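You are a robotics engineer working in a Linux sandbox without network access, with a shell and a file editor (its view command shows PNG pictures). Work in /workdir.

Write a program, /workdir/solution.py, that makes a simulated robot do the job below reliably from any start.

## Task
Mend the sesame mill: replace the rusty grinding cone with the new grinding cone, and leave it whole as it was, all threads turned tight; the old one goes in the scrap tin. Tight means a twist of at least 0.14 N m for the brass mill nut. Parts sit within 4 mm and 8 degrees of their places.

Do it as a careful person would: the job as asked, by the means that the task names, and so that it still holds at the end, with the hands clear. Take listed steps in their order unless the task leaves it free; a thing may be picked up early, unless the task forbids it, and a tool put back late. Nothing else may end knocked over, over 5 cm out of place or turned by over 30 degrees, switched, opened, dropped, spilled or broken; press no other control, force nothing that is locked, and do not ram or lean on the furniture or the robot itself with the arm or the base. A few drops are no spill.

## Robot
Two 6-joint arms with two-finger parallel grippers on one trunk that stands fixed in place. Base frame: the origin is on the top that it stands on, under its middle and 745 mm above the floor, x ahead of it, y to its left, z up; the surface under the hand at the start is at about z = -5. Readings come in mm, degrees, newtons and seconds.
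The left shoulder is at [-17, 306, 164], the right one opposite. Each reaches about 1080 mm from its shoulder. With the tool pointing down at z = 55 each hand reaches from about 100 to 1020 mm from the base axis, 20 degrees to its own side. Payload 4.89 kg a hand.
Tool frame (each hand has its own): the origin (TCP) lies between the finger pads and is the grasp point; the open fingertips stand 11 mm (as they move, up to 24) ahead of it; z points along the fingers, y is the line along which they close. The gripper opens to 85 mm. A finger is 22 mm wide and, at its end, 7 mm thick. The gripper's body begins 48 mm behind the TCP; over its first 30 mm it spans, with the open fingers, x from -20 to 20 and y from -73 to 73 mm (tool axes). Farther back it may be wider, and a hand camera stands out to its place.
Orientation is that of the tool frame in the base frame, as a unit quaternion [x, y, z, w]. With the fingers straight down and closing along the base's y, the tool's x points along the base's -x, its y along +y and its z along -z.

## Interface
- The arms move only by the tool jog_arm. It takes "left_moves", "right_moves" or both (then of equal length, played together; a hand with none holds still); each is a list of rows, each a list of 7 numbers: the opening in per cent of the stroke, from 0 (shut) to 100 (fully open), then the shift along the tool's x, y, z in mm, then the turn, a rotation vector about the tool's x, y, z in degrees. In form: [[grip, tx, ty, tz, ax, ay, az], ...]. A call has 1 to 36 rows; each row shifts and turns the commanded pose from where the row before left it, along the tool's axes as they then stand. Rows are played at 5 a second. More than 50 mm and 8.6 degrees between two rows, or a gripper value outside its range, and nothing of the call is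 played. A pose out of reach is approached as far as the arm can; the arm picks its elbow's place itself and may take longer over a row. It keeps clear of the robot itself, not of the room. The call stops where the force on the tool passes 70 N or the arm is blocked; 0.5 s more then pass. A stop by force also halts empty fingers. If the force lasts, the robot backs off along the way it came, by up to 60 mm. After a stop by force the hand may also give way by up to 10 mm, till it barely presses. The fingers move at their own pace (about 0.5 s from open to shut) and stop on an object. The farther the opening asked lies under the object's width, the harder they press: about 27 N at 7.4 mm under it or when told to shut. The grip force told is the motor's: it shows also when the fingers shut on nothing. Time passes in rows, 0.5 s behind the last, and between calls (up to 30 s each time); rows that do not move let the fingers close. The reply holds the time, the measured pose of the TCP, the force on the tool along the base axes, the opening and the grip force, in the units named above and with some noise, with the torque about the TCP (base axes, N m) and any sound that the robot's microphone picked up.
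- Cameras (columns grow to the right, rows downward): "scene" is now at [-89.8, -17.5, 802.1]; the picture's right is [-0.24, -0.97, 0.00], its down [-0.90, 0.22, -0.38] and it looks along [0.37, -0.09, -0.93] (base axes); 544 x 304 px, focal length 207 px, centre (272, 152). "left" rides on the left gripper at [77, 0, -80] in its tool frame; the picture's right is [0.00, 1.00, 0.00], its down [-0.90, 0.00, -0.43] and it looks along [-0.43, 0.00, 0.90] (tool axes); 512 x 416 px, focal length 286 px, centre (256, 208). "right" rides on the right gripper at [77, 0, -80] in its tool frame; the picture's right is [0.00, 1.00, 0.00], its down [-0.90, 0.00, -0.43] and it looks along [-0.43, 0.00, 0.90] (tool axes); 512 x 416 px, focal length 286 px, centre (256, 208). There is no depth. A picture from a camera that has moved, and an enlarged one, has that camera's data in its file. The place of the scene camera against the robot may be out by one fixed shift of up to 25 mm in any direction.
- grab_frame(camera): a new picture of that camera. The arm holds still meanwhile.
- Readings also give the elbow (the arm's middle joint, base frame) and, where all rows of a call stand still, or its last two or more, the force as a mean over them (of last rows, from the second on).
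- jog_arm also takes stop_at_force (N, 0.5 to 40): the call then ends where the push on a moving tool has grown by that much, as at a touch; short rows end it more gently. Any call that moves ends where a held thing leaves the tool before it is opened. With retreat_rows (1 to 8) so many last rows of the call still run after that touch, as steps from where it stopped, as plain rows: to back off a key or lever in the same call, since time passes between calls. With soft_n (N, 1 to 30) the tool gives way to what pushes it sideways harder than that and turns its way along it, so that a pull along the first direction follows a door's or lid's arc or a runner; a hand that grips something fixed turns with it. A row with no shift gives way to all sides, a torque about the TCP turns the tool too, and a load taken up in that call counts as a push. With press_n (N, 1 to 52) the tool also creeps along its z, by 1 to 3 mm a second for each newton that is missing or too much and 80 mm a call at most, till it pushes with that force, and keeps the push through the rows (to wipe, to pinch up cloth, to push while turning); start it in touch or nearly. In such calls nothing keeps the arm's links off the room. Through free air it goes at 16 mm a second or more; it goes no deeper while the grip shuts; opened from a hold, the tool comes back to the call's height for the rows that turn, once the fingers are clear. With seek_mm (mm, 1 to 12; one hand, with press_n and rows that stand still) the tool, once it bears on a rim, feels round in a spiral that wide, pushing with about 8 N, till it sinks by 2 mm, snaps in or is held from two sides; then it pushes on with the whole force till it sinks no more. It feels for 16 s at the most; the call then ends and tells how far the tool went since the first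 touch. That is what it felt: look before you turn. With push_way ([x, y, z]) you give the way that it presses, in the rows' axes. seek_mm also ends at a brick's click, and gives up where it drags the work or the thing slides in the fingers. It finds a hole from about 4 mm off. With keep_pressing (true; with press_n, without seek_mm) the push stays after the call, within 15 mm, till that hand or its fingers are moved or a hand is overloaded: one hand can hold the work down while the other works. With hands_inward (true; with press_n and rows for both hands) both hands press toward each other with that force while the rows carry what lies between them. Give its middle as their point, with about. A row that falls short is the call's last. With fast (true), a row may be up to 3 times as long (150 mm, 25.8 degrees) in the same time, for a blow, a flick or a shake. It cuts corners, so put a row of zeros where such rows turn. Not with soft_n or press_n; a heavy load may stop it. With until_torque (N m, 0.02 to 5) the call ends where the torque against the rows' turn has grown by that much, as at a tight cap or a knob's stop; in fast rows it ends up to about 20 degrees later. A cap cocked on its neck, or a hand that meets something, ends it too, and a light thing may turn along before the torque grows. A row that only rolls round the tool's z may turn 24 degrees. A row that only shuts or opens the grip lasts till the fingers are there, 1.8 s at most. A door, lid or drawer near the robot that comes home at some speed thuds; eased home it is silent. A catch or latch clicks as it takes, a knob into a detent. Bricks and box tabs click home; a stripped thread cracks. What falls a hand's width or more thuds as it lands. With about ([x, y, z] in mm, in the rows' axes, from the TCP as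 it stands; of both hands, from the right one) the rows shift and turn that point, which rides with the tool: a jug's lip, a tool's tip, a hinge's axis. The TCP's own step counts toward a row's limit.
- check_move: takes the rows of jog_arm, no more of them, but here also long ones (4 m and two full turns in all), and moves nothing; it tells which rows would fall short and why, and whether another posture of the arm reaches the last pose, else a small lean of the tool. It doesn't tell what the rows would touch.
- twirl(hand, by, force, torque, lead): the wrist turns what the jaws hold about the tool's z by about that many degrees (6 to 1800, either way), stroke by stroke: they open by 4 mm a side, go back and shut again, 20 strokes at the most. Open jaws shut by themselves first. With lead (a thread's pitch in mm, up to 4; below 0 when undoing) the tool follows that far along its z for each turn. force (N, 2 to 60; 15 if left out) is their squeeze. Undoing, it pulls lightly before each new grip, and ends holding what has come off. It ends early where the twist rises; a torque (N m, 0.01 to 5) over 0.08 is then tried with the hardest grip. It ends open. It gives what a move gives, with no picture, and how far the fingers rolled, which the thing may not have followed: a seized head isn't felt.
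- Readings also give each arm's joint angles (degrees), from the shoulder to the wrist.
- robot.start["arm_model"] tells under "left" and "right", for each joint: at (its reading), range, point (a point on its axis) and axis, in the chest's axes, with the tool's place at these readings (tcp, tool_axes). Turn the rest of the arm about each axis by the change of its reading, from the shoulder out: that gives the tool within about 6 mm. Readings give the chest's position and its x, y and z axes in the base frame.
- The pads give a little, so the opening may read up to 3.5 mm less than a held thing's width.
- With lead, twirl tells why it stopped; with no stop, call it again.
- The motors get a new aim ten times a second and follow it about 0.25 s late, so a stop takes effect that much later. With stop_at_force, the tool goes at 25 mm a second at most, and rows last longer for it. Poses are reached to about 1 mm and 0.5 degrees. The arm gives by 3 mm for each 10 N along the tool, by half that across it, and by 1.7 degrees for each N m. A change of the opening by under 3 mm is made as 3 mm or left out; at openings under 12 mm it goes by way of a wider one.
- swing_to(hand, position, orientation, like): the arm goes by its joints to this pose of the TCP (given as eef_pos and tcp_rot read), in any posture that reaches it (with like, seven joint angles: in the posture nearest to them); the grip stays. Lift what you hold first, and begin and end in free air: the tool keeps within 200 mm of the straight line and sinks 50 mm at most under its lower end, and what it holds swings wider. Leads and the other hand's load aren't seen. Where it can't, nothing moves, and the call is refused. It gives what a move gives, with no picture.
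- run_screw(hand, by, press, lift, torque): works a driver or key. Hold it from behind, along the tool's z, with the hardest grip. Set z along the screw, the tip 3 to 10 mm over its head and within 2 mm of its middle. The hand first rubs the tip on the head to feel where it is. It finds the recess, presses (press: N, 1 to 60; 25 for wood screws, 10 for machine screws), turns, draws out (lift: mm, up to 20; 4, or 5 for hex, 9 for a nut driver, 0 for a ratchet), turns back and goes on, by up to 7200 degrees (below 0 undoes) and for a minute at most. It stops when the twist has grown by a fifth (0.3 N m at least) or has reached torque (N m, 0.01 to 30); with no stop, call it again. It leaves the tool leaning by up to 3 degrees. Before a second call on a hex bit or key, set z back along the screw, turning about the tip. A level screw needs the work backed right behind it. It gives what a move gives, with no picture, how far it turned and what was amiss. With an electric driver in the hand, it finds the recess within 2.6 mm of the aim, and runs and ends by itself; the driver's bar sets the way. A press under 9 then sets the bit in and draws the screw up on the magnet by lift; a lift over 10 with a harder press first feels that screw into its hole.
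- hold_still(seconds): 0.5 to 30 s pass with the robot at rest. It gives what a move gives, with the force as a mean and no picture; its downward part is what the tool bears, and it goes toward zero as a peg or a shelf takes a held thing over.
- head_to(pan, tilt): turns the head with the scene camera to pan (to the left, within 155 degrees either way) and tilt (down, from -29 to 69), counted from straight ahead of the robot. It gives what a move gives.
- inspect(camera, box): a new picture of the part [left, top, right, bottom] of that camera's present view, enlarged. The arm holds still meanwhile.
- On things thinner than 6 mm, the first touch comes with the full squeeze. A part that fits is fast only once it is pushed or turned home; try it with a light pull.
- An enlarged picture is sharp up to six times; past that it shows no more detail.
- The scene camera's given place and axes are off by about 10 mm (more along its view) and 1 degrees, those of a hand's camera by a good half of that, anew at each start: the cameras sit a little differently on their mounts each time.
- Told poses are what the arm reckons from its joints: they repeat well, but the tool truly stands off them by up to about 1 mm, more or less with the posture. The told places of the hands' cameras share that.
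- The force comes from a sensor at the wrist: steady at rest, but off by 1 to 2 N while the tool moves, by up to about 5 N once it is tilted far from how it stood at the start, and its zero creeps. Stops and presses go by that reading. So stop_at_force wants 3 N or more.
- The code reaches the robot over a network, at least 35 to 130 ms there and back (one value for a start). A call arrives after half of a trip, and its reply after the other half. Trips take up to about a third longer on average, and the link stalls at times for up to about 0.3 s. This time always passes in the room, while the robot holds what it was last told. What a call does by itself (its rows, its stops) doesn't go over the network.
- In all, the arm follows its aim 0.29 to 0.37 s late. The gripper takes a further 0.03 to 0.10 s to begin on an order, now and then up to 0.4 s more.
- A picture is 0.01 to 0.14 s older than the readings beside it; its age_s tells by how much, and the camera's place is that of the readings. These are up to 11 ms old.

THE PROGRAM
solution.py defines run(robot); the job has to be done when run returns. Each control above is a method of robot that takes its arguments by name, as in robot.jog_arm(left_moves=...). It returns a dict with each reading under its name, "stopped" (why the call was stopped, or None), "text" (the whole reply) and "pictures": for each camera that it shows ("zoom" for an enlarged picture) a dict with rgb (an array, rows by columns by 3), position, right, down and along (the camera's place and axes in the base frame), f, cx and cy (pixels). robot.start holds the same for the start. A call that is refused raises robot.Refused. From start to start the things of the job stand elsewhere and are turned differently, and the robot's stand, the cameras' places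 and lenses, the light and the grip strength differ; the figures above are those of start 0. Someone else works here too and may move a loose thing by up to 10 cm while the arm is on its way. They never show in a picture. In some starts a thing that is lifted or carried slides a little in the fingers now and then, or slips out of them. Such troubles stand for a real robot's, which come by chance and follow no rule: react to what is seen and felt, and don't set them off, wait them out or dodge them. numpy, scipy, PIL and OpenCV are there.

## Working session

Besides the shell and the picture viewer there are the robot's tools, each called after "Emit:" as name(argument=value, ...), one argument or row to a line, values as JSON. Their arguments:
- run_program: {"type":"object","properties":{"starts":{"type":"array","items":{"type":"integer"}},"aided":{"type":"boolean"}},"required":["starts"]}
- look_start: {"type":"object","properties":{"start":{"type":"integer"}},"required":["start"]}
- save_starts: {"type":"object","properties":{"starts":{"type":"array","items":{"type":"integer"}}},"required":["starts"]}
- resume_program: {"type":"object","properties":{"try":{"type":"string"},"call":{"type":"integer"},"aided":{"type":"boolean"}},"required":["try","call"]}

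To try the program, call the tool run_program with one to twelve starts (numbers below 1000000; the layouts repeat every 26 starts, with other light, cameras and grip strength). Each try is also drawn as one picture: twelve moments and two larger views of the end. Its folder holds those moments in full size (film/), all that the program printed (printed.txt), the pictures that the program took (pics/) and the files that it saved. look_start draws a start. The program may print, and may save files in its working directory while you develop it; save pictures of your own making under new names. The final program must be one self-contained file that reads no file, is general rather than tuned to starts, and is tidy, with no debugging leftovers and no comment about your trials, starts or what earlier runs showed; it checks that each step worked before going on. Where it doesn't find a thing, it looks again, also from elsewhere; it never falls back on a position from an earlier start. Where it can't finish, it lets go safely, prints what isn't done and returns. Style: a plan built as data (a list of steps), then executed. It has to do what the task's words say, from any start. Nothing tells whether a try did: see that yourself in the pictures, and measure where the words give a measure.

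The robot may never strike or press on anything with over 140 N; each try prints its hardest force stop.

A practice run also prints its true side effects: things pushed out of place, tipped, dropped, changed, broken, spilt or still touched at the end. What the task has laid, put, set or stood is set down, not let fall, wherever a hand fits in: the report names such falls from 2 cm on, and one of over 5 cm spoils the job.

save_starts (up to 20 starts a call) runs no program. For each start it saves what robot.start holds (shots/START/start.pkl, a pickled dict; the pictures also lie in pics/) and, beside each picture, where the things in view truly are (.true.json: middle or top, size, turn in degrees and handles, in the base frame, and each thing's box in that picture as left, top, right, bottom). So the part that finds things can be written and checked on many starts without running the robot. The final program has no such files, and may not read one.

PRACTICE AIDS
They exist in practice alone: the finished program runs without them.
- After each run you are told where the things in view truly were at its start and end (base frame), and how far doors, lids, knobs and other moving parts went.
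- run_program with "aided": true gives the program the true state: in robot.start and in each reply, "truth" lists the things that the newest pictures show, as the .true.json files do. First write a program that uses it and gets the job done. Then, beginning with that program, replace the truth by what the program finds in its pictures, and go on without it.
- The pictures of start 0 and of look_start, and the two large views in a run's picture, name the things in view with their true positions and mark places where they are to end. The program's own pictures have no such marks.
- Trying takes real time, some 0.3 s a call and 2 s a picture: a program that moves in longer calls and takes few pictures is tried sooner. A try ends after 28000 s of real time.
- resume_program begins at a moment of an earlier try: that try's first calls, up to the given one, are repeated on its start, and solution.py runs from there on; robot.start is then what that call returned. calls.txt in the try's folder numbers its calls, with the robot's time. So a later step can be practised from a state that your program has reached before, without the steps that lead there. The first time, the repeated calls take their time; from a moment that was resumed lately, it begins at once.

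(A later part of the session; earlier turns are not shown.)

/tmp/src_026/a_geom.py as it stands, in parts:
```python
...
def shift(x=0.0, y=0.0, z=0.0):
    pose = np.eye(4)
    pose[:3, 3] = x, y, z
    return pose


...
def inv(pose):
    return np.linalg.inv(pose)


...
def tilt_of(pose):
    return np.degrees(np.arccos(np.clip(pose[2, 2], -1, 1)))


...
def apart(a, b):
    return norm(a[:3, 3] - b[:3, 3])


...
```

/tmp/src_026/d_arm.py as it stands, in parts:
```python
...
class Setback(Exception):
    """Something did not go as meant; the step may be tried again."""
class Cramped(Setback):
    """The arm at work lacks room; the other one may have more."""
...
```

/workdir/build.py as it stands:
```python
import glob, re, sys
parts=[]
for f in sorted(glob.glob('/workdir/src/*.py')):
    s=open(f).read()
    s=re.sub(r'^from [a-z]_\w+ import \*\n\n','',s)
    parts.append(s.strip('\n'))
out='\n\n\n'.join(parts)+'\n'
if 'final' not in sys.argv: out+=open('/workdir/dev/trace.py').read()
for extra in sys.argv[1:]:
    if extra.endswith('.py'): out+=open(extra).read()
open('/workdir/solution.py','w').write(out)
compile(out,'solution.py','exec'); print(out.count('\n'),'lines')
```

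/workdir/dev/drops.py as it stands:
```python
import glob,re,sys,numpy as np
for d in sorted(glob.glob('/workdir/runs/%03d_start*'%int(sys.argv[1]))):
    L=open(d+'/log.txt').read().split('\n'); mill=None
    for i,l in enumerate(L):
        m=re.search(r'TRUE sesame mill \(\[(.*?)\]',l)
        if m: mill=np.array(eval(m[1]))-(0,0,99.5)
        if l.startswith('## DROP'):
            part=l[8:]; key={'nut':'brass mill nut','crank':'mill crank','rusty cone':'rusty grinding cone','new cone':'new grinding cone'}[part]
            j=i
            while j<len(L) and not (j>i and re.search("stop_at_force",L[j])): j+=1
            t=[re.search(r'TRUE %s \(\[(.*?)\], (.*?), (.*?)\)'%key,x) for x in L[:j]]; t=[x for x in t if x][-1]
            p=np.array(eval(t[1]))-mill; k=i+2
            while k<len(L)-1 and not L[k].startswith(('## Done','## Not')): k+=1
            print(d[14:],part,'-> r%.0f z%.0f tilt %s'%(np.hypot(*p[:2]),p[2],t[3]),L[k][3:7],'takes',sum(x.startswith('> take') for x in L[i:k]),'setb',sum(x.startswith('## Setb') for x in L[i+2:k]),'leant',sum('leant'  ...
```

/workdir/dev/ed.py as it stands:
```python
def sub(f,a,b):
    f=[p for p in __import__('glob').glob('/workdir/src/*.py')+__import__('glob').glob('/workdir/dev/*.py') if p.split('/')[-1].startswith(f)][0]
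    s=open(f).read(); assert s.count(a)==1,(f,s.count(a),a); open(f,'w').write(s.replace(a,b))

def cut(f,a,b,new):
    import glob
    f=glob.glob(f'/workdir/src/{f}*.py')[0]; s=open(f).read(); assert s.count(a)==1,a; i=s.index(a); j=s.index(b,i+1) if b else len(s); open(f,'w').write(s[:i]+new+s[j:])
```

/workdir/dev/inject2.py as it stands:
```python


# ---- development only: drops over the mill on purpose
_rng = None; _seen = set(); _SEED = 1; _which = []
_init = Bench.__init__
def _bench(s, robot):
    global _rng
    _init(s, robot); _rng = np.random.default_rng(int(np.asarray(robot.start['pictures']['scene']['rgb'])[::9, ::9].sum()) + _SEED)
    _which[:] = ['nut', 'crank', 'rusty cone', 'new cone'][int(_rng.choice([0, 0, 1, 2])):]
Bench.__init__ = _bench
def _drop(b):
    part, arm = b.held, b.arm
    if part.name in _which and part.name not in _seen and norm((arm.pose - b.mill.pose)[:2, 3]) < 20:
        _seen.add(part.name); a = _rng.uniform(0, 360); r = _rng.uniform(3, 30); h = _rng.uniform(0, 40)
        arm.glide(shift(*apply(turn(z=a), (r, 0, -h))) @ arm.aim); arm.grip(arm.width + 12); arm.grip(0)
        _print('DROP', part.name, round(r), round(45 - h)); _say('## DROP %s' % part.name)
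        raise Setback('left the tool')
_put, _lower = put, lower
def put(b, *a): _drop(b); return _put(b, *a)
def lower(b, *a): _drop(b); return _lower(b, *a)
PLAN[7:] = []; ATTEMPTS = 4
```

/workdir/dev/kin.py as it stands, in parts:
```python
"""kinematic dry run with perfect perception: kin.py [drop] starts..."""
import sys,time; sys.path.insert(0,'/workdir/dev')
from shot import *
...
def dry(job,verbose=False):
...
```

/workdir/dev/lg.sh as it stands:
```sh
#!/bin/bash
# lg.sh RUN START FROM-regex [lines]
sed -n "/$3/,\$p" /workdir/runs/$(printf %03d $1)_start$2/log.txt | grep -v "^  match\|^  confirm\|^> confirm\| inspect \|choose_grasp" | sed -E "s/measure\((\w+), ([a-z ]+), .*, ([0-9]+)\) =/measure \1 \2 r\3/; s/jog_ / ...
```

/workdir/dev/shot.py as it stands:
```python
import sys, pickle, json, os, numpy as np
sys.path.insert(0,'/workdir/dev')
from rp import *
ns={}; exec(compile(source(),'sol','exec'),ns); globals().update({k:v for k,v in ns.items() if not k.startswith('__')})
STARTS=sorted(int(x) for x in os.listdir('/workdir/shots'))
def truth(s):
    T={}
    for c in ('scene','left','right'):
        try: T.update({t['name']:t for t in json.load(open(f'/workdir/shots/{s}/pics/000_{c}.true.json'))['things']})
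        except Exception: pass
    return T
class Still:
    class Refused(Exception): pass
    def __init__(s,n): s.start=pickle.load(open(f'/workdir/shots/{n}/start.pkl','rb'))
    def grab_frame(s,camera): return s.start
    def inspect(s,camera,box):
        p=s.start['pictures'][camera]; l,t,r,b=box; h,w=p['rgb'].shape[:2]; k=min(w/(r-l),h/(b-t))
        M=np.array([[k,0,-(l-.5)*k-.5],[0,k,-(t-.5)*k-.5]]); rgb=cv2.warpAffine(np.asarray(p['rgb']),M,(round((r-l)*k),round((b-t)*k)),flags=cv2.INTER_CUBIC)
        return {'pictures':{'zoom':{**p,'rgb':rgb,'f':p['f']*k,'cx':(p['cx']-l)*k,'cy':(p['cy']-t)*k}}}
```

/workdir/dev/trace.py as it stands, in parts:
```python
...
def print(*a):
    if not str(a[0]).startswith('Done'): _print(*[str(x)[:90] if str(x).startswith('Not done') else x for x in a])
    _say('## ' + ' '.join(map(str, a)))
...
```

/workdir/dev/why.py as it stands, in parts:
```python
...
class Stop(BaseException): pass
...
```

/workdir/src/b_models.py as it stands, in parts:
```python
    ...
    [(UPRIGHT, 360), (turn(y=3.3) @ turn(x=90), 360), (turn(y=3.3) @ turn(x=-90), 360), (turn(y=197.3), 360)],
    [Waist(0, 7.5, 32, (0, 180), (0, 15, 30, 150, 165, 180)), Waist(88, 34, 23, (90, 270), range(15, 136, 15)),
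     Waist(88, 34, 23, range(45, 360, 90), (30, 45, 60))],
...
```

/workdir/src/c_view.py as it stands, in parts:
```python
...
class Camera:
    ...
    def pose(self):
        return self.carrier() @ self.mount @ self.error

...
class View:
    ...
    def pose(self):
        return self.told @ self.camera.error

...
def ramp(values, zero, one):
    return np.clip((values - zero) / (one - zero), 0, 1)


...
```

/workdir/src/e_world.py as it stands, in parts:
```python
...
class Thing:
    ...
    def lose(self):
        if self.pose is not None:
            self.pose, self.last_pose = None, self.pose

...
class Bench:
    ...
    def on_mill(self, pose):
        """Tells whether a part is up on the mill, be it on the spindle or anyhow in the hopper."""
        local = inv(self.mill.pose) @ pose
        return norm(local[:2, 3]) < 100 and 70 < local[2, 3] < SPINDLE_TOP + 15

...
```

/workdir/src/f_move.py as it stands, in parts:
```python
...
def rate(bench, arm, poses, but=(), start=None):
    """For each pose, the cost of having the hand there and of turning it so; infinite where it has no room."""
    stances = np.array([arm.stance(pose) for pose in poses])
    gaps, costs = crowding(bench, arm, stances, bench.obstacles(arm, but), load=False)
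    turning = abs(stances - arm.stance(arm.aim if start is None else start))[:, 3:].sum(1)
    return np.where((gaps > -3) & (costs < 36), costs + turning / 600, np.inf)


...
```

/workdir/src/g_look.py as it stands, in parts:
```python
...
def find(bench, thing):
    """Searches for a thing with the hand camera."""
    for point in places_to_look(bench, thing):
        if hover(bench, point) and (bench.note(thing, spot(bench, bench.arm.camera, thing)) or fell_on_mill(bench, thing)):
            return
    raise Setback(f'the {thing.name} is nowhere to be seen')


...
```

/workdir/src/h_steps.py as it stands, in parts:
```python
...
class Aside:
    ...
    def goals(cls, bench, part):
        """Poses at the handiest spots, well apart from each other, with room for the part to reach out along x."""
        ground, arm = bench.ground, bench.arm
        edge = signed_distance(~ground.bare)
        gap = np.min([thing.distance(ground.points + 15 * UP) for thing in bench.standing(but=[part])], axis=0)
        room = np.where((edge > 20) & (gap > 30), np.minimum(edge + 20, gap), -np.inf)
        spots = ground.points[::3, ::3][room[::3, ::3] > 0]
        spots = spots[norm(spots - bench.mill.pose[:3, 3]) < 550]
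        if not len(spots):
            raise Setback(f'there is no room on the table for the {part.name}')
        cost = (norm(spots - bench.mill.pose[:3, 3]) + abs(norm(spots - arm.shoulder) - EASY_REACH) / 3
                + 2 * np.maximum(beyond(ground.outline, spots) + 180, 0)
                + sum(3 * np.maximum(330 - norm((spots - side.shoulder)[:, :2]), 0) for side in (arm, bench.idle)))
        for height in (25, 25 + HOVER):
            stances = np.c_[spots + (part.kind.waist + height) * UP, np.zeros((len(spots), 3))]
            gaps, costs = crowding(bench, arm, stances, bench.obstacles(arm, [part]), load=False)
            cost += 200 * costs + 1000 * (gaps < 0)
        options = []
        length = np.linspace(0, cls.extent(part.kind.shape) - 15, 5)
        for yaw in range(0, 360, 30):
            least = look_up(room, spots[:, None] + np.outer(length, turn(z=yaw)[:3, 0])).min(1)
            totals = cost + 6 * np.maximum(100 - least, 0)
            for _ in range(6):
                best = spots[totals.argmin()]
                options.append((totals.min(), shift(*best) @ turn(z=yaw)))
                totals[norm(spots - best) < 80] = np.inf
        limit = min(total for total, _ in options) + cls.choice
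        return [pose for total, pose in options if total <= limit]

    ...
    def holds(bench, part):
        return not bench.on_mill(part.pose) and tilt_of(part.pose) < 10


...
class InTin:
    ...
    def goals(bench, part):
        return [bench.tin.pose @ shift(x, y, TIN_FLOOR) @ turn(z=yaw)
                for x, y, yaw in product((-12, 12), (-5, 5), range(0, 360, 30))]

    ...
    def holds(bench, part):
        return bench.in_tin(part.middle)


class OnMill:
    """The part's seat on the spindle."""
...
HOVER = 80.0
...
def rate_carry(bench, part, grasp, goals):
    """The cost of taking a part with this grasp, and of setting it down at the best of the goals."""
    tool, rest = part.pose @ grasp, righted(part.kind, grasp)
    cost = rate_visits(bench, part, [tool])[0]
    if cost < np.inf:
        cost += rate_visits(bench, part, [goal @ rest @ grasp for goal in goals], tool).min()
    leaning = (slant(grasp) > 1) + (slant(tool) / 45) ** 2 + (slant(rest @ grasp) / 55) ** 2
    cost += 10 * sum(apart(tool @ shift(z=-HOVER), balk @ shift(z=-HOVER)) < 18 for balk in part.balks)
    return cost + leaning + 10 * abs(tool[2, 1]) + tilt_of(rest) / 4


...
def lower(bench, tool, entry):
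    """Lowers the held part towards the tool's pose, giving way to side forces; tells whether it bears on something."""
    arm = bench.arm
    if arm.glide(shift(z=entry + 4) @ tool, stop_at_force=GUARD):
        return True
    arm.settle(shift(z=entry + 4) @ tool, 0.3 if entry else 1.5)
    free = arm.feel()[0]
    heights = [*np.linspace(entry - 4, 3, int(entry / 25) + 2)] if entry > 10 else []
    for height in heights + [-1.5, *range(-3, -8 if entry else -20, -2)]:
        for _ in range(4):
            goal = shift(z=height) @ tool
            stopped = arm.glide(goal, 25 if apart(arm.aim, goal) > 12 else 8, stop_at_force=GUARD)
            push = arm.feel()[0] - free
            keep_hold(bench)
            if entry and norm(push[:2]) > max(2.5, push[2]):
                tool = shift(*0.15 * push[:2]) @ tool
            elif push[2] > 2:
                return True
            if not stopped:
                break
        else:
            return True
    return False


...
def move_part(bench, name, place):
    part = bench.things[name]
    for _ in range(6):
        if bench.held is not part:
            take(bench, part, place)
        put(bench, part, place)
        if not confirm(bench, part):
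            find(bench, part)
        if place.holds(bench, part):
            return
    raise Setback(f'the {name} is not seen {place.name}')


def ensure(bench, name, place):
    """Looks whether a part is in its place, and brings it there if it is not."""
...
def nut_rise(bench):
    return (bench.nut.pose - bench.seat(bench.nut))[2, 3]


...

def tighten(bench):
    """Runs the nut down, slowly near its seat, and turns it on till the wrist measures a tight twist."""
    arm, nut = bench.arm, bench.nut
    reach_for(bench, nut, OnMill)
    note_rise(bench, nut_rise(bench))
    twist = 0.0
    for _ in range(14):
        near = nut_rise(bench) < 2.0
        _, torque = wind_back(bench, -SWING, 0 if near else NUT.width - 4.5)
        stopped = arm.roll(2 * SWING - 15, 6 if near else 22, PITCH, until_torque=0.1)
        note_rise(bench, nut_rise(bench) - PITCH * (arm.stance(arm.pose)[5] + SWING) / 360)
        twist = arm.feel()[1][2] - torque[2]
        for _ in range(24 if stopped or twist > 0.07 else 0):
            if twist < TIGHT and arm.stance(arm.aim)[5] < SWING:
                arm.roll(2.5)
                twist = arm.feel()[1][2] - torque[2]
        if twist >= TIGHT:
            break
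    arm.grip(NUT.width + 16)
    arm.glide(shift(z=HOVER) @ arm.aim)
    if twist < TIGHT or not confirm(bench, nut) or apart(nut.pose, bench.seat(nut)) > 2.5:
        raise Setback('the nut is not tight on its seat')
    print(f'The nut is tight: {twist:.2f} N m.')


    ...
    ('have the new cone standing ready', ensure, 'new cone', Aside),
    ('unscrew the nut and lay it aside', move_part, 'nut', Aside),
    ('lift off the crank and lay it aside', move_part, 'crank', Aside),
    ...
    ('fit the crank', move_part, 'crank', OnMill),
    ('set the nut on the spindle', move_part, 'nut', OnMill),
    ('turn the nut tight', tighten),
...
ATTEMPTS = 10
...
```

Emit:
run_program(
  starts=[2,4,10,13,6,9,11,20],
  aided=true,
)

```text
start 2: the program ran to its end; ended at 266 s after 138 calls; force stops 0; side effects: none; picture: runs/029_start2/film.png
truly, at the start (base frame, mm): sesame mill middle [159.0, 80.0, 96.0], turned -110.0 degrees; new grinding cone middle [292.0, -113.0, 47.0], turned 59.0 degrees; mill crank middle [144.0, 39.0, 184.0], turned -110.0 degrees; brass mill nut middle [159.0, 80.0, 189.0], turned -110.0 degrees; rusty grinding cone middle [159.0, 80.0, 130.0], turned -110.0 degrees; scrap tin top [73.0, -162.0, 1.0], turned -119.0 degrees; sesame mill leaflet middle [480.0, 145.0, 129.0], turned -94.0 degrees; shed crock middle [554.0, -545.0, 73.0], turned -91.0 degrees
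truly, at the end (base frame, mm): sesame mill middle [159.0, 80.0, 96.0], turned -110.0 degrees; new grinding cone middle [292.0, -113.0, 47.0], turned 59.0 degrees; mill crank middle [47.0, -155.0, 8.0], turned 143.0 degrees; brass mill nut middle [300.0, 200.0, 5.0], turned -88.0 degrees; rusty grinding cone middle [159.0, 80.0, 130.0], turned -111.0 degrees; scrap tin top [72.0, -164.0, 1.0], turned -118.0 degrees; sesame mill leaflet middle [480.0, 145.0, 129.0], turned -94.0 degrees; scrap tin middle [72.0, -164.0, 12.0], turned -118.0 degrees
DROP crank 27 43
Setback: left the tool.
Setback: the hand has no room to take the crank.
Setback: the hand has no room to take the crank.
Setback: the hand has no room to take the crank.
Not done: lift off the crank and lay it aside; put the rusty cone in the scrap tin; fit th
calls 138 cpu 62

start 4: the program ran to its end; ended at 392 s after 258 calls; force stops 0; side effects: none; picture: runs/029_start4/film.png
truly, at the start (base frame, mm): sesame mill middle [278.0, 78.0, 92.0], turned -74.0 degrees; new grinding cone middle [272.0, -105.0, 42.0], turned -3.0 degrees; mill crank middle [290.0, 36.0, 180.0], turned -74.0 degrees; brass mill nut middle [278.0, 78.0, 184.0], turned -74.0 degrees; rusty grinding cone middle [278.0, 78.0, 125.0], turned -74.0 degrees; scrap tin top [61.0, -162.0, -4.0], turned -103.0 degrees; sesame mill leaflet middle [485.0, 443.0, 125.0], turned -78.0 degrees
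truly, at the end (base frame, mm): sesame mill middle [278.0, 78.0, 92.0], turned -74.0 degrees; new grinding cone middle [272.0, -105.0, 42.0], turned -3.0 degrees; mill crank middle [290.0, 36.0, 180.0], turned -73.0 degrees; brass mill nut middle [295.0, 59.0, 119.0], turned 99.0 degrees; rusty grinding cone middle [277.0, 78.0, 126.0], turned -73.0 degrees; scrap tin top [61.0, -162.0, -4.0], turned -103.0 degrees; sesame mill leaflet middle [485.0, 443.0, 125.0], turned -78.0 degrees; scrap tin middle [61.0, -162.0, 7.0], turned -103.0 degrees
DROP nut 24 33
Setback: left the tool.
Setback: the hand has no room to take the nut.
Setback: the hand has no room to take the nut.
Setback: the hand has no room to take the nut.
Not done: unscrew the nut and lay it aside; lift off the crank and lay it aside; put the r
calls 258 cpu 163

start 10: the program ran to its end; ended at 544 s after 263 calls; force stops 0; side effects: none; picture: runs/029_start10/film.png
truly, at the start (base frame, mm): sesame mill middle [160.0, 127.0, 98.0], turned -115.0 degrees; new grinding cone middle [312.0, -80.0, 48.0], turned 105.0 degrees; mill crank middle [142.0, 87.0, 186.0], turned -115.0 degrees; brass mill nut middle [160.0, 127.0, 190.0], turned -115.0 degrees; rusty grinding cone middle [160.0, 127.0, 131.0], turned -115.0 degrees; scrap tin top [82.0, -166.0, 2.0], turned -66.0 degrees; sesame mill leaflet middle [424.0, 219.0, 131.0], turned -83.0 degrees
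truly, at the end (base frame, mm): sesame mill middle [160.0, 127.0, 98.0], turned -114.0 degrees; new grinding cone middle [160.0, 127.0, 131.0], turned 157.0 degrees; mill crank middle [431.0, -393.0, 20.0], turned 150.0 degrees; brass mill nut middle [435.0, -160.0, 6.0], turned -148.0 degrees; rusty grinding cone middle [83.0, -154.0, 52.0], turned 53.0 degrees; sesame mill leaflet middle [424.0, 219.0, 131.0], turned -83.0 degrees; scrap tin middle [82.0, -166.0, 13.0], turned -66.0 degrees
DROP crank 24 21
Setback: left the tool.
DROP rusty cone 18 28
Setback: left the tool.
DROP new cone 29 29
Setback: left the tool.
calls 263 cpu 134

start 13: the program ran to its end; ended at 291 s after 159 calls; force stops 0; side effects: none; picture: runs/029_start13/film.png
truly, at the start (base frame, mm): sesame mill middle [183.0, 64.0, 91.0], turned -67.0 degrees; new grinding cone middle [145.0, -153.0, 42.0], turned 37.0 degrees; mill crank middle [199.0, 24.0, 179.0], turned -67.0 degrees; brass mill nut middle [183.0, 64.0, 184.0], turned -67.0 degrees; rusty grinding cone middle [183.0, 64.0, 125.0], turned -67.0 degrees; scrap tin top [7.0, -191.0, -4.0], turned -66.0 degrees; sesame mill leaflet middle [437.0, 222.0, 124.0], turned -85.0 degrees; shed crock middle [509.0, -538.0, 68.0], turned -87.0 degrees
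truly, at the end (base frame, mm): sesame mill middle [183.0, 64.0, 91.0], turned -67.0 degrees; new grinding cone middle [145.0, -153.0, 42.0], turned 37.0 degrees; mill crank middle [199.0, 25.0, 180.0], turned -68.0 degrees; brass mill nut middle [164.0, 52.0, 124.0], turned -101.0 degrees; rusty grinding cone middle [183.0, 65.0, 125.0], turned -68.0 degrees; scrap tin top [7.0, -191.0, -4.0], turned -66.0 degrees; sesame mill leaflet middle [437.0, 222.0, 124.0], turned -85.0 degrees; scrap tin middle [7.0, -191.0, 7.0], turned -66.0 degrees
DROP nut 23 19
Setback: left the tool.
Setback: the hand has no room to take the nut.
Setback: the hand has no room to take the nut.
Setback: the hand has no room to take the nut.
Not done: unscrew the nut and lay it aside; lift off the crank and lay it aside; put the r
calls 159 cpu 81

start 6: the program ran to its end; ended at 773 s after 367 calls; force stops 0; side effects: none; picture: runs/029_start6/film.png
truly, at the start (base frame, mm): sesame mill middle [187.0, 80.0, 98.0], turned -163.0 degrees; new grinding cone middle [309.0, -111.0, 49.0], turned 102.0 degrees; mill crank middle [145.0, 67.0, 187.0], turned -163.0 degrees; brass mill nut middle [187.0, 80.0, 191.0], turned -163.0 degrees; rusty grinding cone middle [187.0, 80.0, 132.0], turned -163.0 degrees; scrap tin top [120.0, -186.0, 3.0], turned -53.0 degrees; sesame mill leaflet middle [454.0, 200.0, 132.0], turned -104.0 degrees
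truly, at the end (base frame, mm): sesame mill middle [187.0, 80.0, 98.0], turned -163.0 degrees; new grinding cone middle [187.0, 81.0, 132.0], turned -163.0 degrees; mill crank middle [318.0, -295.0, 21.0], turned 180.0 degrees; rusty grinding cone middle [122.0, -199.0, 53.0], turned 127.0 degrees; scrap tin top [120.0, -186.0, 3.0], turned -53.0 degrees; sesame mill leaflet middle [454.0, 200.0, 132.0], turned -104.0 degrees; scrap tin middle [120.0, -186.0, 14.0], turned -53.0 degrees
DROP rusty cone 5 39
Setback: left the tool.
DROP new cone 9 31
Setback: left the tool.
calls 367 cpu 286

start 9: the program ran to its end; ended at 488 s after 247 calls; force stops 0; side effects: none; picture: runs/029_start9/film.png
truly, at the start (base frame, mm): sesame mill middle [234.0, 130.0, 93.0], turned -107.0 degrees; new grinding cone middle [256.0, -69.0, 43.0], turned 142.0 degrees; mill crank middle [221.0, 89.0, 181.0], turned -107.0 degrees; brass mill nut middle [234.0, 130.0, 185.0], turned -107.0 degrees; rusty grinding cone middle [234.0, 130.0, 126.0], turned -107.0 degrees; scrap tin top [122.0, -147.0, -3.0], turned -113.0 degrees; sesame mill leaflet middle [479.0, 391.0, 126.0], turned -82.0 degrees
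truly, at the end (base frame, mm): sesame mill middle [234.0, 130.0, 93.0], turned -107.0 degrees; new grinding cone middle [235.0, 130.0, 126.0], turned 162.0 degrees; mill crank middle [461.0, 50.0, 15.0], turned 0.0 degrees; brass mill nut middle [405.0, -70.0, 1.0], turned 112.0 degrees; rusty grinding cone middle [122.0, -160.0, 47.0], turned -141.0 degrees; scrap tin top [122.0, -147.0, -3.0], turned -113.0 degrees; sesame mill leaflet middle [479.0, 391.0, 126.0], turned -82.0 degrees; scrap tin middle [122.0, -147.0, 8.0], turned -113.0 degrees
DROP nut 16 28
Setback: left the tool.
DROP crank 6 38
Setback: left the tool.
Setback: stopped in row 23 (left hand): the held thing left the tool; the commanded pose is now the measured one.
DROP rusty cone 13 19
Setback: left the tool.
DROP new cone 16 19
Setback: left the tool.
calls 247 cpu 137

start 11: the program ran to its end; ended at 252 s after 132 calls; force stops 0; side effects: none; picture: runs/029_start11/film.png
truly, at the start (base frame, mm): sesame mill middle [209.0, 183.0, 94.0], turned -55.0 degrees; new grinding cone middle [275.0, -48.0, 45.0], turned -98.0 degrees; mill crank middle [234.0, 147.0, 182.0], turned -55.0 degrees; brass mill nut middle [209.0, 183.0, 187.0], turned -55.0 degrees; rusty grinding cone middle [209.0, 183.0, 128.0], turned -55.0 degrees; scrap tin top [89.0, -185.0, -1.0], turned -108.0 degrees; sesame mill leaflet middle [486.0, 365.0, 127.0], turned -93.0 degrees
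truly, at the end (base frame, mm): 
DROP nut 14 10
Setback: left the tool.
Setback: the fingers met something at the nut.
Setback: the fingers met something at the nut.
Setback: the fingers met something at the nut.
Not done: unscrew the nut and lay it aside; lift off the crank and lay it aside; put the r
calls 132 cpu 51

start 20: the program ran to its end; ended at 751 s after 547 calls; force stops 0; side effects: none; picture: runs/029_start20/film.png
truly, at the start (base frame, mm): sesame mill middle [203.0, 141.0, 99.0], turned -73.0 degrees; new grinding cone middle [272.0, -17.0, 49.0], turned 125.0 degrees; mill crank middle [216.0, 99.0, 187.0], turned -73.0 degrees; brass mill nut middle [203.0, 141.0, 191.0], turned -73.0 degrees; rusty grinding cone middle [203.0, 141.0, 132.0], turned -73.0 degrees; scrap tin top [150.0, -84.0, 3.0], turned -91.0 degrees; sesame mill leaflet middle [446.0, 400.0, 132.0], turned -99.0 degrees
truly, at the end (base frame, mm): sesame mill middle [203.0, 141.0, 99.0], turned -73.0 degrees; new grinding cone middle [272.0, -17.0, 49.0], turned 125.0 degrees; mill crank middle [217.0, 99.0, 187.0], turned -72.0 degrees; brass mill nut middle [194.0, 162.0, 132.0], turned -97.0 degrees; rusty grinding cone middle [204.0, 140.0, 132.0], turned -72.0 degrees; scrap tin top [150.0, -84.0, 3.0], turned -91.0 degrees; scrap tin middle [150.0, -84.0, 14.0], turned -91.0 degrees; shed crock middle [526.0, -490.0, 75.0], turned -92.0 degrees
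DROP nut 16 17
Setback: left the tool.
Setback: the left arm cannot get out of the way.
Setback: the right arm cannot get out of the way.
Setback: the right arm cannot get out of the way.
Not done: unscrew the nut and lay it aside; lift off the crank and lay it aside; put the r
calls 547 cpu 381
```

```bash
cd /workdir && python dev/drops.py 29; grep -c . /tmp/kin.log; grep "Not done" /tmp/kin.log | cut -c1-230; for s in 4 13 11 20; do echo $s; dev/lg.sh 29 $s "DROP nut" 900 150 | grep "r45\|r12 \[(\|STOP\|TRUE brass" | head -9 | cut -c1-120; dev/lg.sh 29 $s "DROP nut" 900 150 | grep -m1 grab; done
```

```text
029_start10 crank -> r171 z16 tilt 83 Done takes 1 setb 0 leant 0
029_start10 rusty cone -> r98 z30 tilt 74 Done takes 2 setb 0 leant 0
029_start10 new cone -> r43 z170 tilt 30 Done takes 1 setb 0 leant 0
029_start11 nut -> r13 z218 tilt 1 Not  takes 3 setb 3 leant 0
029_start13 nut -> r22 z132 tilt 82 Not  takes 3 setb 3 leant 0
029_start2 crank -> r260 z12 tilt 165 Not  takes 3 setb 3 leant 0
029_start20 nut -> r23 z132 tilt 88 Not  takes 3 setb 3 leant 0
029_start4 nut -> r25 z126 tilt 132 Not  takes 3 setb 3 leant 0
029_start6 rusty cone -> r311 z20 tilt 99 Done takes 2 setb 0 leant 0
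029_start6 new cone -> r102 z28 tilt 78 Done takes 3 setb 0 leant 0
029_start9 nut -> r400 z8 tilt 0 Done takes 1 setb 0 leant 0
029_start9 crank -> r48 z178 tilt 48 Done takes 2 setb 1 leant 0
029_start9 rusty cone -> r312 z98 tilt 0 Done takes 0 setb 0 leant 0
029_start9 new cone -> r0 z294 tilt 0 Done takes 0 setb 0 leant 0
20
(13, 114) 725s cpu369 <nut[ 290 -200] r2> Lnu180/0 Lnu180/0 Lnu180/0 Lnu180/0 Lnu180/0 Lnu180/0 Lnu180/0 Lnu180/0 Lnu180/0 Lnu180/0 Lnu180/0 Lnu180/0 Lnu180/0 Lnu180/0 Lnu180/0 Lnu180/0 Lnu180/0 Lnu180/0 Lnu180/0 Lnu180/0 Lnu180/0
(15, 116) 753s cpu121 Rnu0/0 <cra[ 385 -130] r3> Rcr150/60 Rcr150/60 Rcr150/60 Rcr150/60 Rcr150/60 Rcr150/60 Rcr150/60 Rcr150/60 Rcr150/60 Rcr150/60 Rcr150/60 Rcr150/60 Rcr150/60 Rcr150/60 Rcr150/60 Rcr150/60 Rcr150/60 Rcr150/60 R
(19, 120) 752s cpu97 Rnu0/0 <cra[295 -25] r3> Rcr150/60 Rcr150/60 Rcr150/60 Rcr150/60 Rcr150/60 Rcr150/60 Rcr150/60 Rcr150/60 Rcr150/60 Rcr150/60 Rcr150/60 Rcr150/60 Rcr150/60 Rcr150/60 Rcr150/60 Rcr150/60 Rcr150/60 Rcr150/60 Rcr1
4
 measure left nut r45 [None,0.17]
 measure left nut r45 [None,0.00]
 measure left nut r45 [(292.20 60.27 129.68 y113.2 t131.3),0.67]
 measure left nut r45 [None,0.19]
 measure left nut r45 [None,0.29]
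 measure left nut r45 [None,0.00]
 measure left nut r45 [None,0.20]
 measure left nut r45 [(295.61 40.72 94.42 y106.6 t39.4),0.43]
 measure left nut r45 [None,0.34]
 #95 grab_frame {'camera': 'left'} 
13
 measure left nut r45 [None,0.40]
 measure left nut r45 [None,0.33]
 measure left nut r45 [None,0.11]
 measure left nut r45 [(170.53 48.04 129.12 y108.6 t83.7),0.75]
 measure left nut r12 [(171.58 50.50 123.78 y162.9 t82.8),0.84]
 #155 t282.6 r19 g100  [181.1,61.3,272.7] F[-0.1,0.0,-0.1] M[-0.02,0.02,0.03] w85.1 f0.1 r45.2  
 #104 grab_frame {'camera': 'left'} 
11
 measure right nut r12 [(118.53 246.88 10.95 y-174.7 t179.1),0.78]
 #121 t226.0 r4 g44 {S} [118.3,247.6,34.9] F[-0.4,-0.9,2.6] M[-0.03,0.0,0.0] w37.2 f0.1 r98.2 STOP stopped in row 4 (rig
 measure right nut r12 [(118.66 246.98 10.80 y-173.6 t179.3),0.76]
 #126 t238.0 r4 g44 {S} [118.4,246.8,35.0] F[-0.2,-0.4,2.3] M[-0.04,0.0,0.01] w37.2 f0.4 r97.3 STOP stopped in row 4 (ri
 measure right nut r12 [(118.74 246.92 10.84 y-168.9 t179.4),0.75]
 #131 t249.8 r4 g44 {S} [118.5,247.6,35.0] F[-0.3,-0.7,2.1] M[-0.03,-0.02,0.03] w37.2 f0.1 r92.7 STOP stopped in row 4 (
 #113 grab_frame {'camera': 'right'} 
20
 measure right nut r45 [(175.91 165.17 132.82 y151.5 t108.6),0.45]
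 measure right nut r45 [(180.37 154.17 149.34 y166.1 t105.5),0.53]
 measure right nut r45 [None,0.25]
 measure right nut r45 [(177.56 160.17 137.10 y156.5 t105.9),0.57]
 measure right nut r45 [None,0.00]
 measure right nut r45 [None,0.31]
 measure right nut r45 [None,0.00]
 measure right nut r45 [None,0.35]
 measure left nut r45 [None,0.28]
 #107 grab_frame {'camera': 'right'} 
```

```bash
cd /workdir && pkill -f dev/kin.py; cut -c1-170 /tmp/kin.log; cat > /tmp/e20.py <<'EOF'
import sys; sys.path.insert(0,'/workdir/dev')
from ed import *
sub('b_', "(0, 15, 30, 150, 165, 180)", "(0, 15, 30, 165, 180)")
sub('f_', "costs + turning / 600, np.inf)", "costs + 6 * ramp(gaps, 1.5, -3) + turning / 600, np.inf)")
sub('h_', """    cost += 10 * sum(apart(tool @ shift(z=-HOVER), balk @ shift(z=-HOVER)) < 18 for balk in part.balks)
""", """    cost += 10 * sum(apart(tool, balk) < 15 and abs(np.diag(inv(tool) @ balk)).min() > 0.975 for balk in part.balks)
""")
EOF
python /tmp/e20.py; cat > /tmp/t14.py <<'EOF'
import sys; sys.path.insert(0,'/workdir/dev')
from why import *
N,rob,B,out=dry((13,114),True); cg=N['choose_grasp']; n=[0]
def ch(b,part,place):
    if tilt_of(part.pose)>100: n[0]+=1
    if n[0]==3:
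        print(part.pose[:3,3]); goals=N['Interim'].goals(b,part); print(len(goals))
        for g in N['grasps'](part.kind,part.pose,N['BITES'][:1]):
            b.arm.opening=g.opening; print('%.0f %.0f %.1f %.1f'%(N['slant'](g.tool),tilt_of(N['righted'](part.kind,g.tool)),N['rate_visits'](b,part,[part.pose@g.tool])[0],N['rate_carry'](b,part,g.tool,goals)),end=' | ')
        raise Stop()
    return cg(b,part,place)
N['choose_grasp']=ch
try: N['run'](rob)
except Stop: pass
EOF
OMP_NUM_THREADS=1 python /tmp/t14.py
```

```text
(0, 101) 238s cpu31 Lnu0/0 <cra[145  50] r1> Lcr45/45 Lne15/15 Lcr15/15 
(1, 102) 224s cpu28 Lnu0/0 <rus[ 245 -225] r1> Lru105/5 Lru45/45 
(2, 103) 229s cpu30 Lnu0/0 <new[ 265 -190] r2> Lne105/6 Lne60/60 
(3, 104) 193s cpu23 Lnu0/0 Lru15/15 <cra[250  95] r0> 
(4, 105) 201s cpu25 Lnu0/0 <cra[ 265 -195] r0> 
(5, 106) 255s cpu33 Lnu0/0 <new[495 -55] r2> Lne150/50 Lne120/20 Lne60/60 
(6, 107) 259s cpu36 <nut[ 335 -300] r2> Lnu180/0 Lnu120/30 Lnu45/45 
(7, 108) 229s cpu29 <nut[ 340 -160] r2> Rnu120/30 Rnu60/60 Rru15/15 
(8, 109) 239s cpu29 Lnu0/0 <new[ 355 -265] r1> Lne105/6 Lne45/45 
(9, 110) 217s cpu24 Lnu0/0 <new[ 445 -135] r3> Lne45/45 
(10, 111) 223s cpu29 Lnu0/0 Lcr15/15 <rus[170 -50] r1> Lru60/60 
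(11, 112) 227s cpu29 Rnu0/0 <cra[ 395 -110] r3> Rcr135/45 Rcr60/60 Rru15/15 
(12, 113) 267s cpu31 Rnu0/0 <cra[  5 205] r3> Rcr165/2 Rcr150/60 Rcr30/30 
(13, 114) 725s cpu369 <nut[ 290 -200] r2> Lnu180/0 Lnu180/0 Lnu180/0 Lnu180/0 Lnu180/0 Lnu180/0 Lnu180/0 Lnu180/0 Lnu180/0 Lnu180/0 Lnu180/0 Lnu180/0 Lnu180/0 Lnu180/0 Ln
(14, 115) 225s cpu28 Rnu0/0 Rru15/15 <new[ 270 -110] r1> Rne60/60 
(15, 116) 753s cpu121 Rnu0/0 <cra[ 385 -130] r3> Rcr150/60 Rcr150/60 Rcr150/60 Rcr150/60 Rcr150/60 Rcr150/60 Rcr150/60 Rcr150/60 Rcr150/60 Rcr150/60 Rcr150/60 Rcr150/60 R
(16, 117) 191s cpu24 <nut[395  60] r0> 
(17, 118) 281s cpu40 Lne75/24 Lne45/45 <nut[ 520 -245] r1> Lnu90/0 Lnu60/60 
(18, 119) 230s cpu32 Lnu0/0 <rus[ 465 -175] r2> Lru90/10 Lru45/45 
(19, 120) 752s cpu97 Rnu0/0 <cra[295 -25] r3> Rcr150/60 Rcr150/60 Rcr150/60 Rcr150/60 Rcr150/60 Rcr150/60 Rcr150/60 Rcr150/60 Rcr150/60 Rcr150/60 Rcr150/60 Rcr150/60 Rcr1
(20, 121) 754s cpu101 Rnu0/0 <cra[ 345 -205] r3> Rcr150/60 Rcr150/60 Rcr150/60 Rcr150/60 Rcr150/60 Rcr150/60 Rcr150/60 Rcr150/60 Rcr150/60 Rcr150/60 Rcr150/60 Rcr150/60 R
(21, 122) 184s cpu25 Lnu0/0 <nut[ 360 -185] r0> 
(22, 123) 228s cpu31 <nut[310  80] r1> Rnu105/15 Rnu45/45 Rne15/15 
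(23, 124) 238s cpu36 Lnu0/0 <nut[320  35] r2> Lnu120/30 Lnu60/60 
[ 375. -325.    8.]
72
120 90 inf inf | 120 90 inf inf | 120 90 inf inf | 120 90 inf inf | 120 90 inf inf | 120 90 inf inf | 120 90 inf inf | 120 90 inf inf | 120 90 inf inf | 120 90 inf inf | 120 90 inf inf | 120 90 inf inf | 120 90 inf inf | 120 90 inf inf | 120 90 inf inf | 120 90 inf inf | 120 90 inf inf | 120 90 inf inf | 120 90 inf inf | 120 90 inf inf | 120 90 inf inf | 120 90 inf inf | 120 90 inf inf | 120 90 inf inf | 180 180 1.9 48.7 | 180 180 inf inf | 180 180 1.0 47.8 | 180 180 0.7 47.5 | 180 180 0.8 47.6 | 180 180 0.9 47.7 | 180 180 1.0 47.8 | 180 180 1.1 47.9 | 180 180 1.2 48.0 | 180 180 1.3 48.1 | 180 180 1.4 48.2 | 180 180 1.5 48.3 | 
```

```bash
cd /workdir && cat > /tmp/e21.py <<'EOF'
import sys; sys.path.insert(0,'/workdir/dev')
from ed import *
sub('h_', "    for _ in range(6):\n        if bench.held is not part:", "    for _ in range(4):\n        if bench.held is not part:")
sub('h_', "raise Setback(f'the {name} is not seen {place.name}')", "raise Cramped(f'the {name} is not yet as it should be {place.name}')")
sub('h_', '''def tighten(bench):''', '''def move_nut(bench, place):
    """Moves the nut. Should it have fallen into the hopper, the crank is taken off to get at it."""
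    nut, crank = bench.nut, bench.crank
    if nut.pose is None:
        find(bench, nut)
    if bench.held is not nut and bench.on_mill(nut.pose) and nut_rise(bench) < -25:
        ensure(bench, 'crank', Aside)
        nut.lose()
    if place is OnMill and (crank.pose is None or not OnMill.holds(bench, crank)):
        ensure(bench, 'nut', Aside)
        move_part(bench, 'crank', OnMill)
    move_part(bench, 'nut', place)


def tighten(bench):''')
sub('h_', "lay it aside', move_part, 'nut', Aside),", "lay it aside', move_nut, Aside),")
sub('h_', "spindle', move_part, 'nut', OnMill),", "spindle', move_nut, OnMill),")
sub('inject2', "_which[:] = ['nut', 'crank', 'rusty cone', 'new cone'][int(_rng.choice([0, 0, 1, 2])):]", "_which[:] = ['nut']")
sub('inject2', "r = _rng.uniform(3, 30)", "r = _rng.uniform(28, 40)")
sub('inject2', "PLAN[7:] = []; ATTEMPTS = 4", "PLAN[4:] = []; ATTEMPTS = 5")
EOF
python /tmp/e21.py; python build.py dev/inject2.py;  (SEED=100 OMP_NUM_THREADS=1 python dev/kin.py 13:114 15:116 19:120 20:121 12:113 $(for s in 24 25 29 33 38 39 40 41 42 43 46 48 52 1 2 3 4 5 6 7 8 9 10 11 12; do echo $s:$((s+300)); done) > /tmp/kin.log 2>&1 &)
```

```text
2008 lines
```

Emit:
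run_program(
  starts=[1,4,5,13,9,11,20,21],
  aided=true,
)

```text
start 1: the program ran to its end; ended at 844 s after 535 calls; force stops 0; side effects: none; picture: runs/030_start1/film.png
truly, at the start (base frame, mm): sesame mill middle [243.0, 110.0, 97.0], turned -32.0 degrees; new grinding cone middle [273.0, -101.0, 47.0], turned 35.0 degrees; mill crank middle [280.0, 87.0, 185.0], turned -32.0 degrees; brass mill nut middle [243.0, 110.0, 189.0], turned -32.0 degrees; rusty grinding cone middle [244.0, 110.0, 130.0], turned -32.0 degrees; scrap tin top [25.0, -173.0, 1.0], turned -93.0 degrees; sesame mill leaflet middle [486.0, 325.0, 130.0], turned -93.0 degrees
truly, at the end (base frame, mm): sesame mill middle [243.0, 110.0, 97.0], turned -32.0 degrees; new grinding cone middle [273.0, -101.0, 47.0], turned 35.0 degrees; mill crank middle [441.0, -61.0, 19.0], turned -30.0 degrees; brass mill nut middle [223.0, 95.0, 124.0], turned -22.0 degrees; rusty grinding cone middle [244.0, 110.0, 130.0], turned -33.0 degrees; scrap tin top [25.0, -173.0, 1.0], turned -93.0 degrees; sesame mill leaflet middle [486.0, 325.0, 130.0], turned -93.0 degrees
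DROP nut 38 25
Setback: left the tool.
Setback: the nut could not be measured.
Setback: the nut could not be measured.
Setback: the nut could not be measured.
Setback: the nut could not be measured.
Not done: unscrew the nut and lay it aside.
calls 535 cpu 425

start 4: the program ran to its end; ended at 533 s after 378 calls; force stops 0; side effects: none; picture: runs/030_start4/film.png
truly, at the start (base frame, mm): sesame mill middle [278.0, 78.0, 92.0], turned -74.0 degrees; new grinding cone middle [272.0, -105.0, 42.0], turned -3.0 degrees; mill crank middle [290.0, 36.0, 180.0], turned -74.0 degrees; brass mill nut middle [278.0, 78.0, 184.0], turned -74.0 degrees; rusty grinding cone middle [278.0, 78.0, 125.0], turned -74.0 degrees; scrap tin top [61.0, -162.0, -4.0], turned -103.0 degrees; sesame mill leaflet middle [485.0, 443.0, 125.0], turned -78.0 degrees
truly, at the end (base frame, mm): sesame mill middle [278.0, 78.0, 92.0], turned -74.0 degrees; new grinding cone middle [272.0, -105.0, 42.0], turned -3.0 degrees; mill crank middle [419.0, -157.0, 14.0], turned -90.0 degrees; brass mill nut middle [301.0, 78.0, 121.0], turned -97.0 degrees; rusty grinding cone middle [277.0, 77.0, 125.0], turned -74.0 degrees; scrap tin top [61.0, -162.0, -4.0], turned -103.0 degrees; shed crock middle [492.0, -458.0, 68.0], turned -97.0 degrees
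DROP nut 29 14
Setback: left the tool.
Setback: the left arm has no clear way.
Setback: the left arm cannot get out of the way.
Setback: the left arm has no clear way.
Setback: the left arm cannot get out of the way.
Not done: unscrew the nut and lay it aside.
calls 378 cpu 247

start 5: the program ran to its end; ended at 432 s after 261 calls; force stops 0; side effects: none; picture: runs/030_start5/film.png
truly, at the start (base frame, mm): sesame mill middle [206.0, 41.0, 90.0], turned -72.0 degrees; new grinding cone middle [351.0, -100.0, 40.0], turned -176.0 degrees; mill crank middle [220.0, 0.0, 178.0], turned -72.0 degrees; brass mill nut middle [206.0, 41.0, 182.0], turned -72.0 degrees; rusty grinding cone middle [206.0, 41.0, 124.0], turned -72.0 degrees; scrap tin top [132.0, -185.0, -6.0], turned -102.0 degrees; sesame mill leaflet middle [450.0, 271.0, 123.0], turned -94.0 degrees; shed crock middle [557.0, -576.0, 66.0], turned -87.0 degrees
truly, at the end (base frame, mm): sesame mill middle [206.0, 41.0, 90.0], turned -72.0 degrees; new grinding cone middle [351.0, -100.0, 40.0], turned -176.0 degrees; mill crank middle [336.0, -256.0, 12.0], turned -60.0 degrees; brass mill nut middle [481.0, -295.0, -2.0], turned 54.0 degrees; rusty grinding cone middle [207.0, 41.0, 123.0], turned -73.0 degrees; scrap tin top [132.0, -185.0, -6.0], turned -102.0 degrees; shed crock middle [557.0, -576.0, 66.0], turned -87.0 degrees; scrap tin middle [132.0, -185.0, 5.0], turned -102.0 degrees
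Setback: stopped in row 5 (left hand): the held thing left the tool; the commanded pose is now the measured one.
DROP nut 33 16
Setback: left the tool.
Setback: stopped in row 8 (left hand): the held thing left the tool; the commanded pose is now the measured one.
calls 261 cpu 126

start 13: the program ran to its end; ended at 289 s after 163 calls; force stops 0; side effects: none; picture: runs/030_start13/film.png
truly, at the start (base frame, mm): sesame mill middle [183.0, 64.0, 91.0], turned -67.0 degrees; new grinding cone middle [145.0, -153.0, 42.0], turned 37.0 degrees; mill crank middle [199.0, 24.0, 179.0], turned -67.0 degrees; brass mill nut middle [183.0, 64.0, 184.0], turned -67.0 degrees; rusty grinding cone middle [183.0, 64.0, 125.0], turned -67.0 degrees; scrap tin top [7.0, -191.0, -4.0], turned -66.0 degrees; sesame mill leaflet middle [437.0, 222.0, 124.0], turned -85.0 degrees; shed crock middle [509.0, -538.0, 68.0], turned -87.0 degrees
truly, at the end (base frame, mm): sesame mill middle [183.0, 64.0, 91.0], turned -67.0 degrees; new grinding cone middle [145.0, -153.0, 42.0], turned 37.0 degrees; mill crank middle [200.0, 24.0, 180.0], turned -66.0 degrees; brass mill nut middle [197.0, 81.0, 124.0], turned 3.0 degrees; rusty grinding cone middle [182.0, 64.0, 125.0], turned -66.0 degrees; scrap tin top [7.0, -191.0, -4.0], turned -66.0 degrees; sesame mill leaflet middle [437.0, 222.0, 124.0], turned -85.0 degrees; scrap tin middle [7.0, -191.0, 7.0], turned -66.0 degrees
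DROP nut 35 16
Setback: left the tool.
Setback: the hand has no room to take the nut.
Setback: the hand has no room to take the nut.
Setback: the hand has no room to take the nut.
Setback: the hand has no room to take the nut.
Not done: unscrew the nut and lay it aside.
calls 163 cpu 81

start 9: the program ran to its end; ended at 839 s after 567 calls; force stops 0; side effects: none; picture: runs/030_start9/film.png
truly, at the start (base frame, mm): sesame mill middle [234.0, 130.0, 93.0], turned -107.0 degrees; new grinding cone middle [256.0, -69.0, 43.0], turned 142.0 degrees; mill crank middle [221.0, 89.0, 181.0], turned -107.0 degrees; brass mill nut middle [234.0, 130.0, 185.0], turned -107.0 degrees; rusty grinding cone middle [234.0, 130.0, 126.0], turned -107.0 degrees; scrap tin top [122.0, -147.0, -3.0], turned -113.0 degrees; sesame mill leaflet middle [479.0, 391.0, 126.0], turned -82.0 degrees
truly, at the end (base frame, mm): sesame mill middle [234.0, 130.0, 93.0], turned -107.0 degrees; new grinding cone middle [256.0, -69.0, 43.0], turned 142.0 degrees; mill crank middle [420.0, -22.0, 15.0], turned -90.0 degrees; brass mill nut middle [244.0, 154.0, 119.0], turned -87.0 degrees; rusty grinding cone middle [234.0, 130.0, 126.0], turned -107.0 degrees; scrap tin top [122.0, -147.0, -3.0], turned -113.0 degrees; scrap tin middle [122.0, -147.0, 8.0], turned -113.0 degrees; sesame mill leaflet middle [479.0, 391.0, 126.0], turned -82.0 degrees
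DROP nut 31 25
Setback: left the tool.
Setback: the right hand fell short of its goal.
Setback: the right hand fell short of its goal.
Setback: the nut could not be measured.
Setback: the nut could not be measured.
Not done: unscrew the nut and lay it aside.
calls 567 cpu 404

start 11: the program ran to its end; ended at 860 s after 514 calls; force stops 0; side effects: none; picture: runs/030_start11/film.png
truly, at the start (base frame, mm): sesame mill middle [209.0, 183.0, 94.0], turned -55.0 degrees; new grinding cone middle [275.0, -48.0, 45.0], turned -98.0 degrees; mill crank middle [234.0, 147.0, 182.0], turned -55.0 degrees; brass mill nut middle [209.0, 183.0, 187.0], turned -55.0 degrees; rusty grinding cone middle [209.0, 183.0, 128.0], turned -55.0 degrees; scrap tin top [89.0, -185.0, -1.0], turned -108.0 degrees; sesame mill leaflet middle [486.0, 365.0, 127.0], turned -93.0 degrees
truly, at the end (base frame, mm): sesame mill middle [209.0, 183.0, 94.0], turned -55.0 degrees; new grinding cone middle [275.0, -48.0, 45.0], turned -98.0 degrees; mill crank middle [421.0, -96.0, 17.0], turned -90.0 degrees; brass mill nut middle [188.0, 196.0, 122.0], turned -76.0 degrees; rusty grinding cone middle [209.0, 182.0, 128.0], turned -55.0 degrees; scrap tin top [89.0, -185.0, -1.0], turned -108.0 degrees; sesame mill leaflet middle [486.0, 365.0, 127.0], turned -93.0 degrees
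DROP nut 32 29
Setback: left the tool.
Setback: the nut could not be measured.
Setback: the nut could not be measured.
Setback: the nut could not be measured.
Setback: the nut could not be measured.
Not done: unscrew the nut and lay it aside.
calls 514 cpu 393

start 20: the program ran to its end; ended at 332 s after 180 calls; force stops 0; side effects: none; picture: runs/030_start20/film.png
truly, at the start (base frame, mm): sesame mill middle [203.0, 141.0, 99.0], turned -73.0 degrees; new grinding cone middle [272.0, -17.0, 49.0], turned 125.0 degrees; mill crank middle [216.0, 99.0, 187.0], turned -73.0 degrees; brass mill nut middle [203.0, 141.0, 191.0], turned -73.0 degrees; rusty grinding cone middle [203.0, 141.0, 132.0], turned -73.0 degrees; scrap tin top [150.0, -84.0, 3.0], turned -91.0 degrees; sesame mill leaflet middle [446.0, 400.0, 132.0], turned -99.0 degrees
truly, at the end (base frame, mm): sesame mill middle [203.0, 141.0, 99.0], turned -73.0 degrees; new grinding cone middle [272.0, -17.0, 49.0], turned 125.0 degrees; mill crank middle [435.0, -52.0, 21.0], turned -90.0 degrees; brass mill nut middle [420.0, -294.0, 7.0], turned -21.0 degrees; rusty grinding cone middle [203.0, 140.0, 132.0], turned -73.0 degrees; scrap tin top [150.0, -84.0, 3.0], turned -91.0 degrees; shed crock middle [526.0, -490.0, 75.0], turned -92.0 degrees; scrap tin middle [150.0, -84.0, 14.0], turned -91.0 degrees
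DROP nut 30 25
Setback: left the tool.
calls 180 cpu 71

start 21: the program ran to its end; ended at 633 s after 397 calls; force stops 0; side effects: none; picture: runs/030_start21/film.png
truly, at the start (base frame, mm): sesame mill middle [184.0, 54.0, 99.0], turned -136.0 degrees; new grinding cone middle [220.0, -111.0, 49.0], turned 106.0 degrees; mill crank middle [153.0, 24.0, 187.0], turned -136.0 degrees; brass mill nut middle [184.0, 54.0, 191.0], turned -136.0 degrees; rusty grinding cone middle [184.0, 54.0, 133.0], turned -136.0 degrees; scrap tin top [85.0, -220.0, 3.0], turned -113.0 degrees; shed crock middle [557.0, -460.0, 75.0], turned -91.0 degrees; sesame mill leaflet middle [485.0, 359.0, 132.0], turned -97.0 degrees
truly, at the end (base frame, mm): sesame mill middle [184.0, 54.0, 99.0], turned -136.0 degrees; new grinding cone middle [220.0, -111.0, 49.0], turned 106.0 degrees; mill crank middle [384.0, -46.0, 21.0], turned -150.0 degrees; brass mill nut middle [174.0, 78.0, 127.0], turned -142.0 degrees; rusty grinding cone middle [184.0, 54.0, 132.0], turned -137.0 degrees; scrap tin top [85.0, -220.0, 3.0], turned -113.0 degrees; sesame mill leaflet middle [485.0, 359.0, 132.0], turned -97.0 degrees
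Setback: the crank is not seen on the mill.
DROP nut 38 21
Setback: left the tool.
Setback: jog_arm was refused: row 1 steps farther than a row can; nothing moved.
Setback: the right hand fell short of its goal.
Setback: the right arm cannot get out of the way.
Setback: the hand has no room to take the nut.
Not done: unscrew the nut and lay it aside.
calls 397 cpu 248
```

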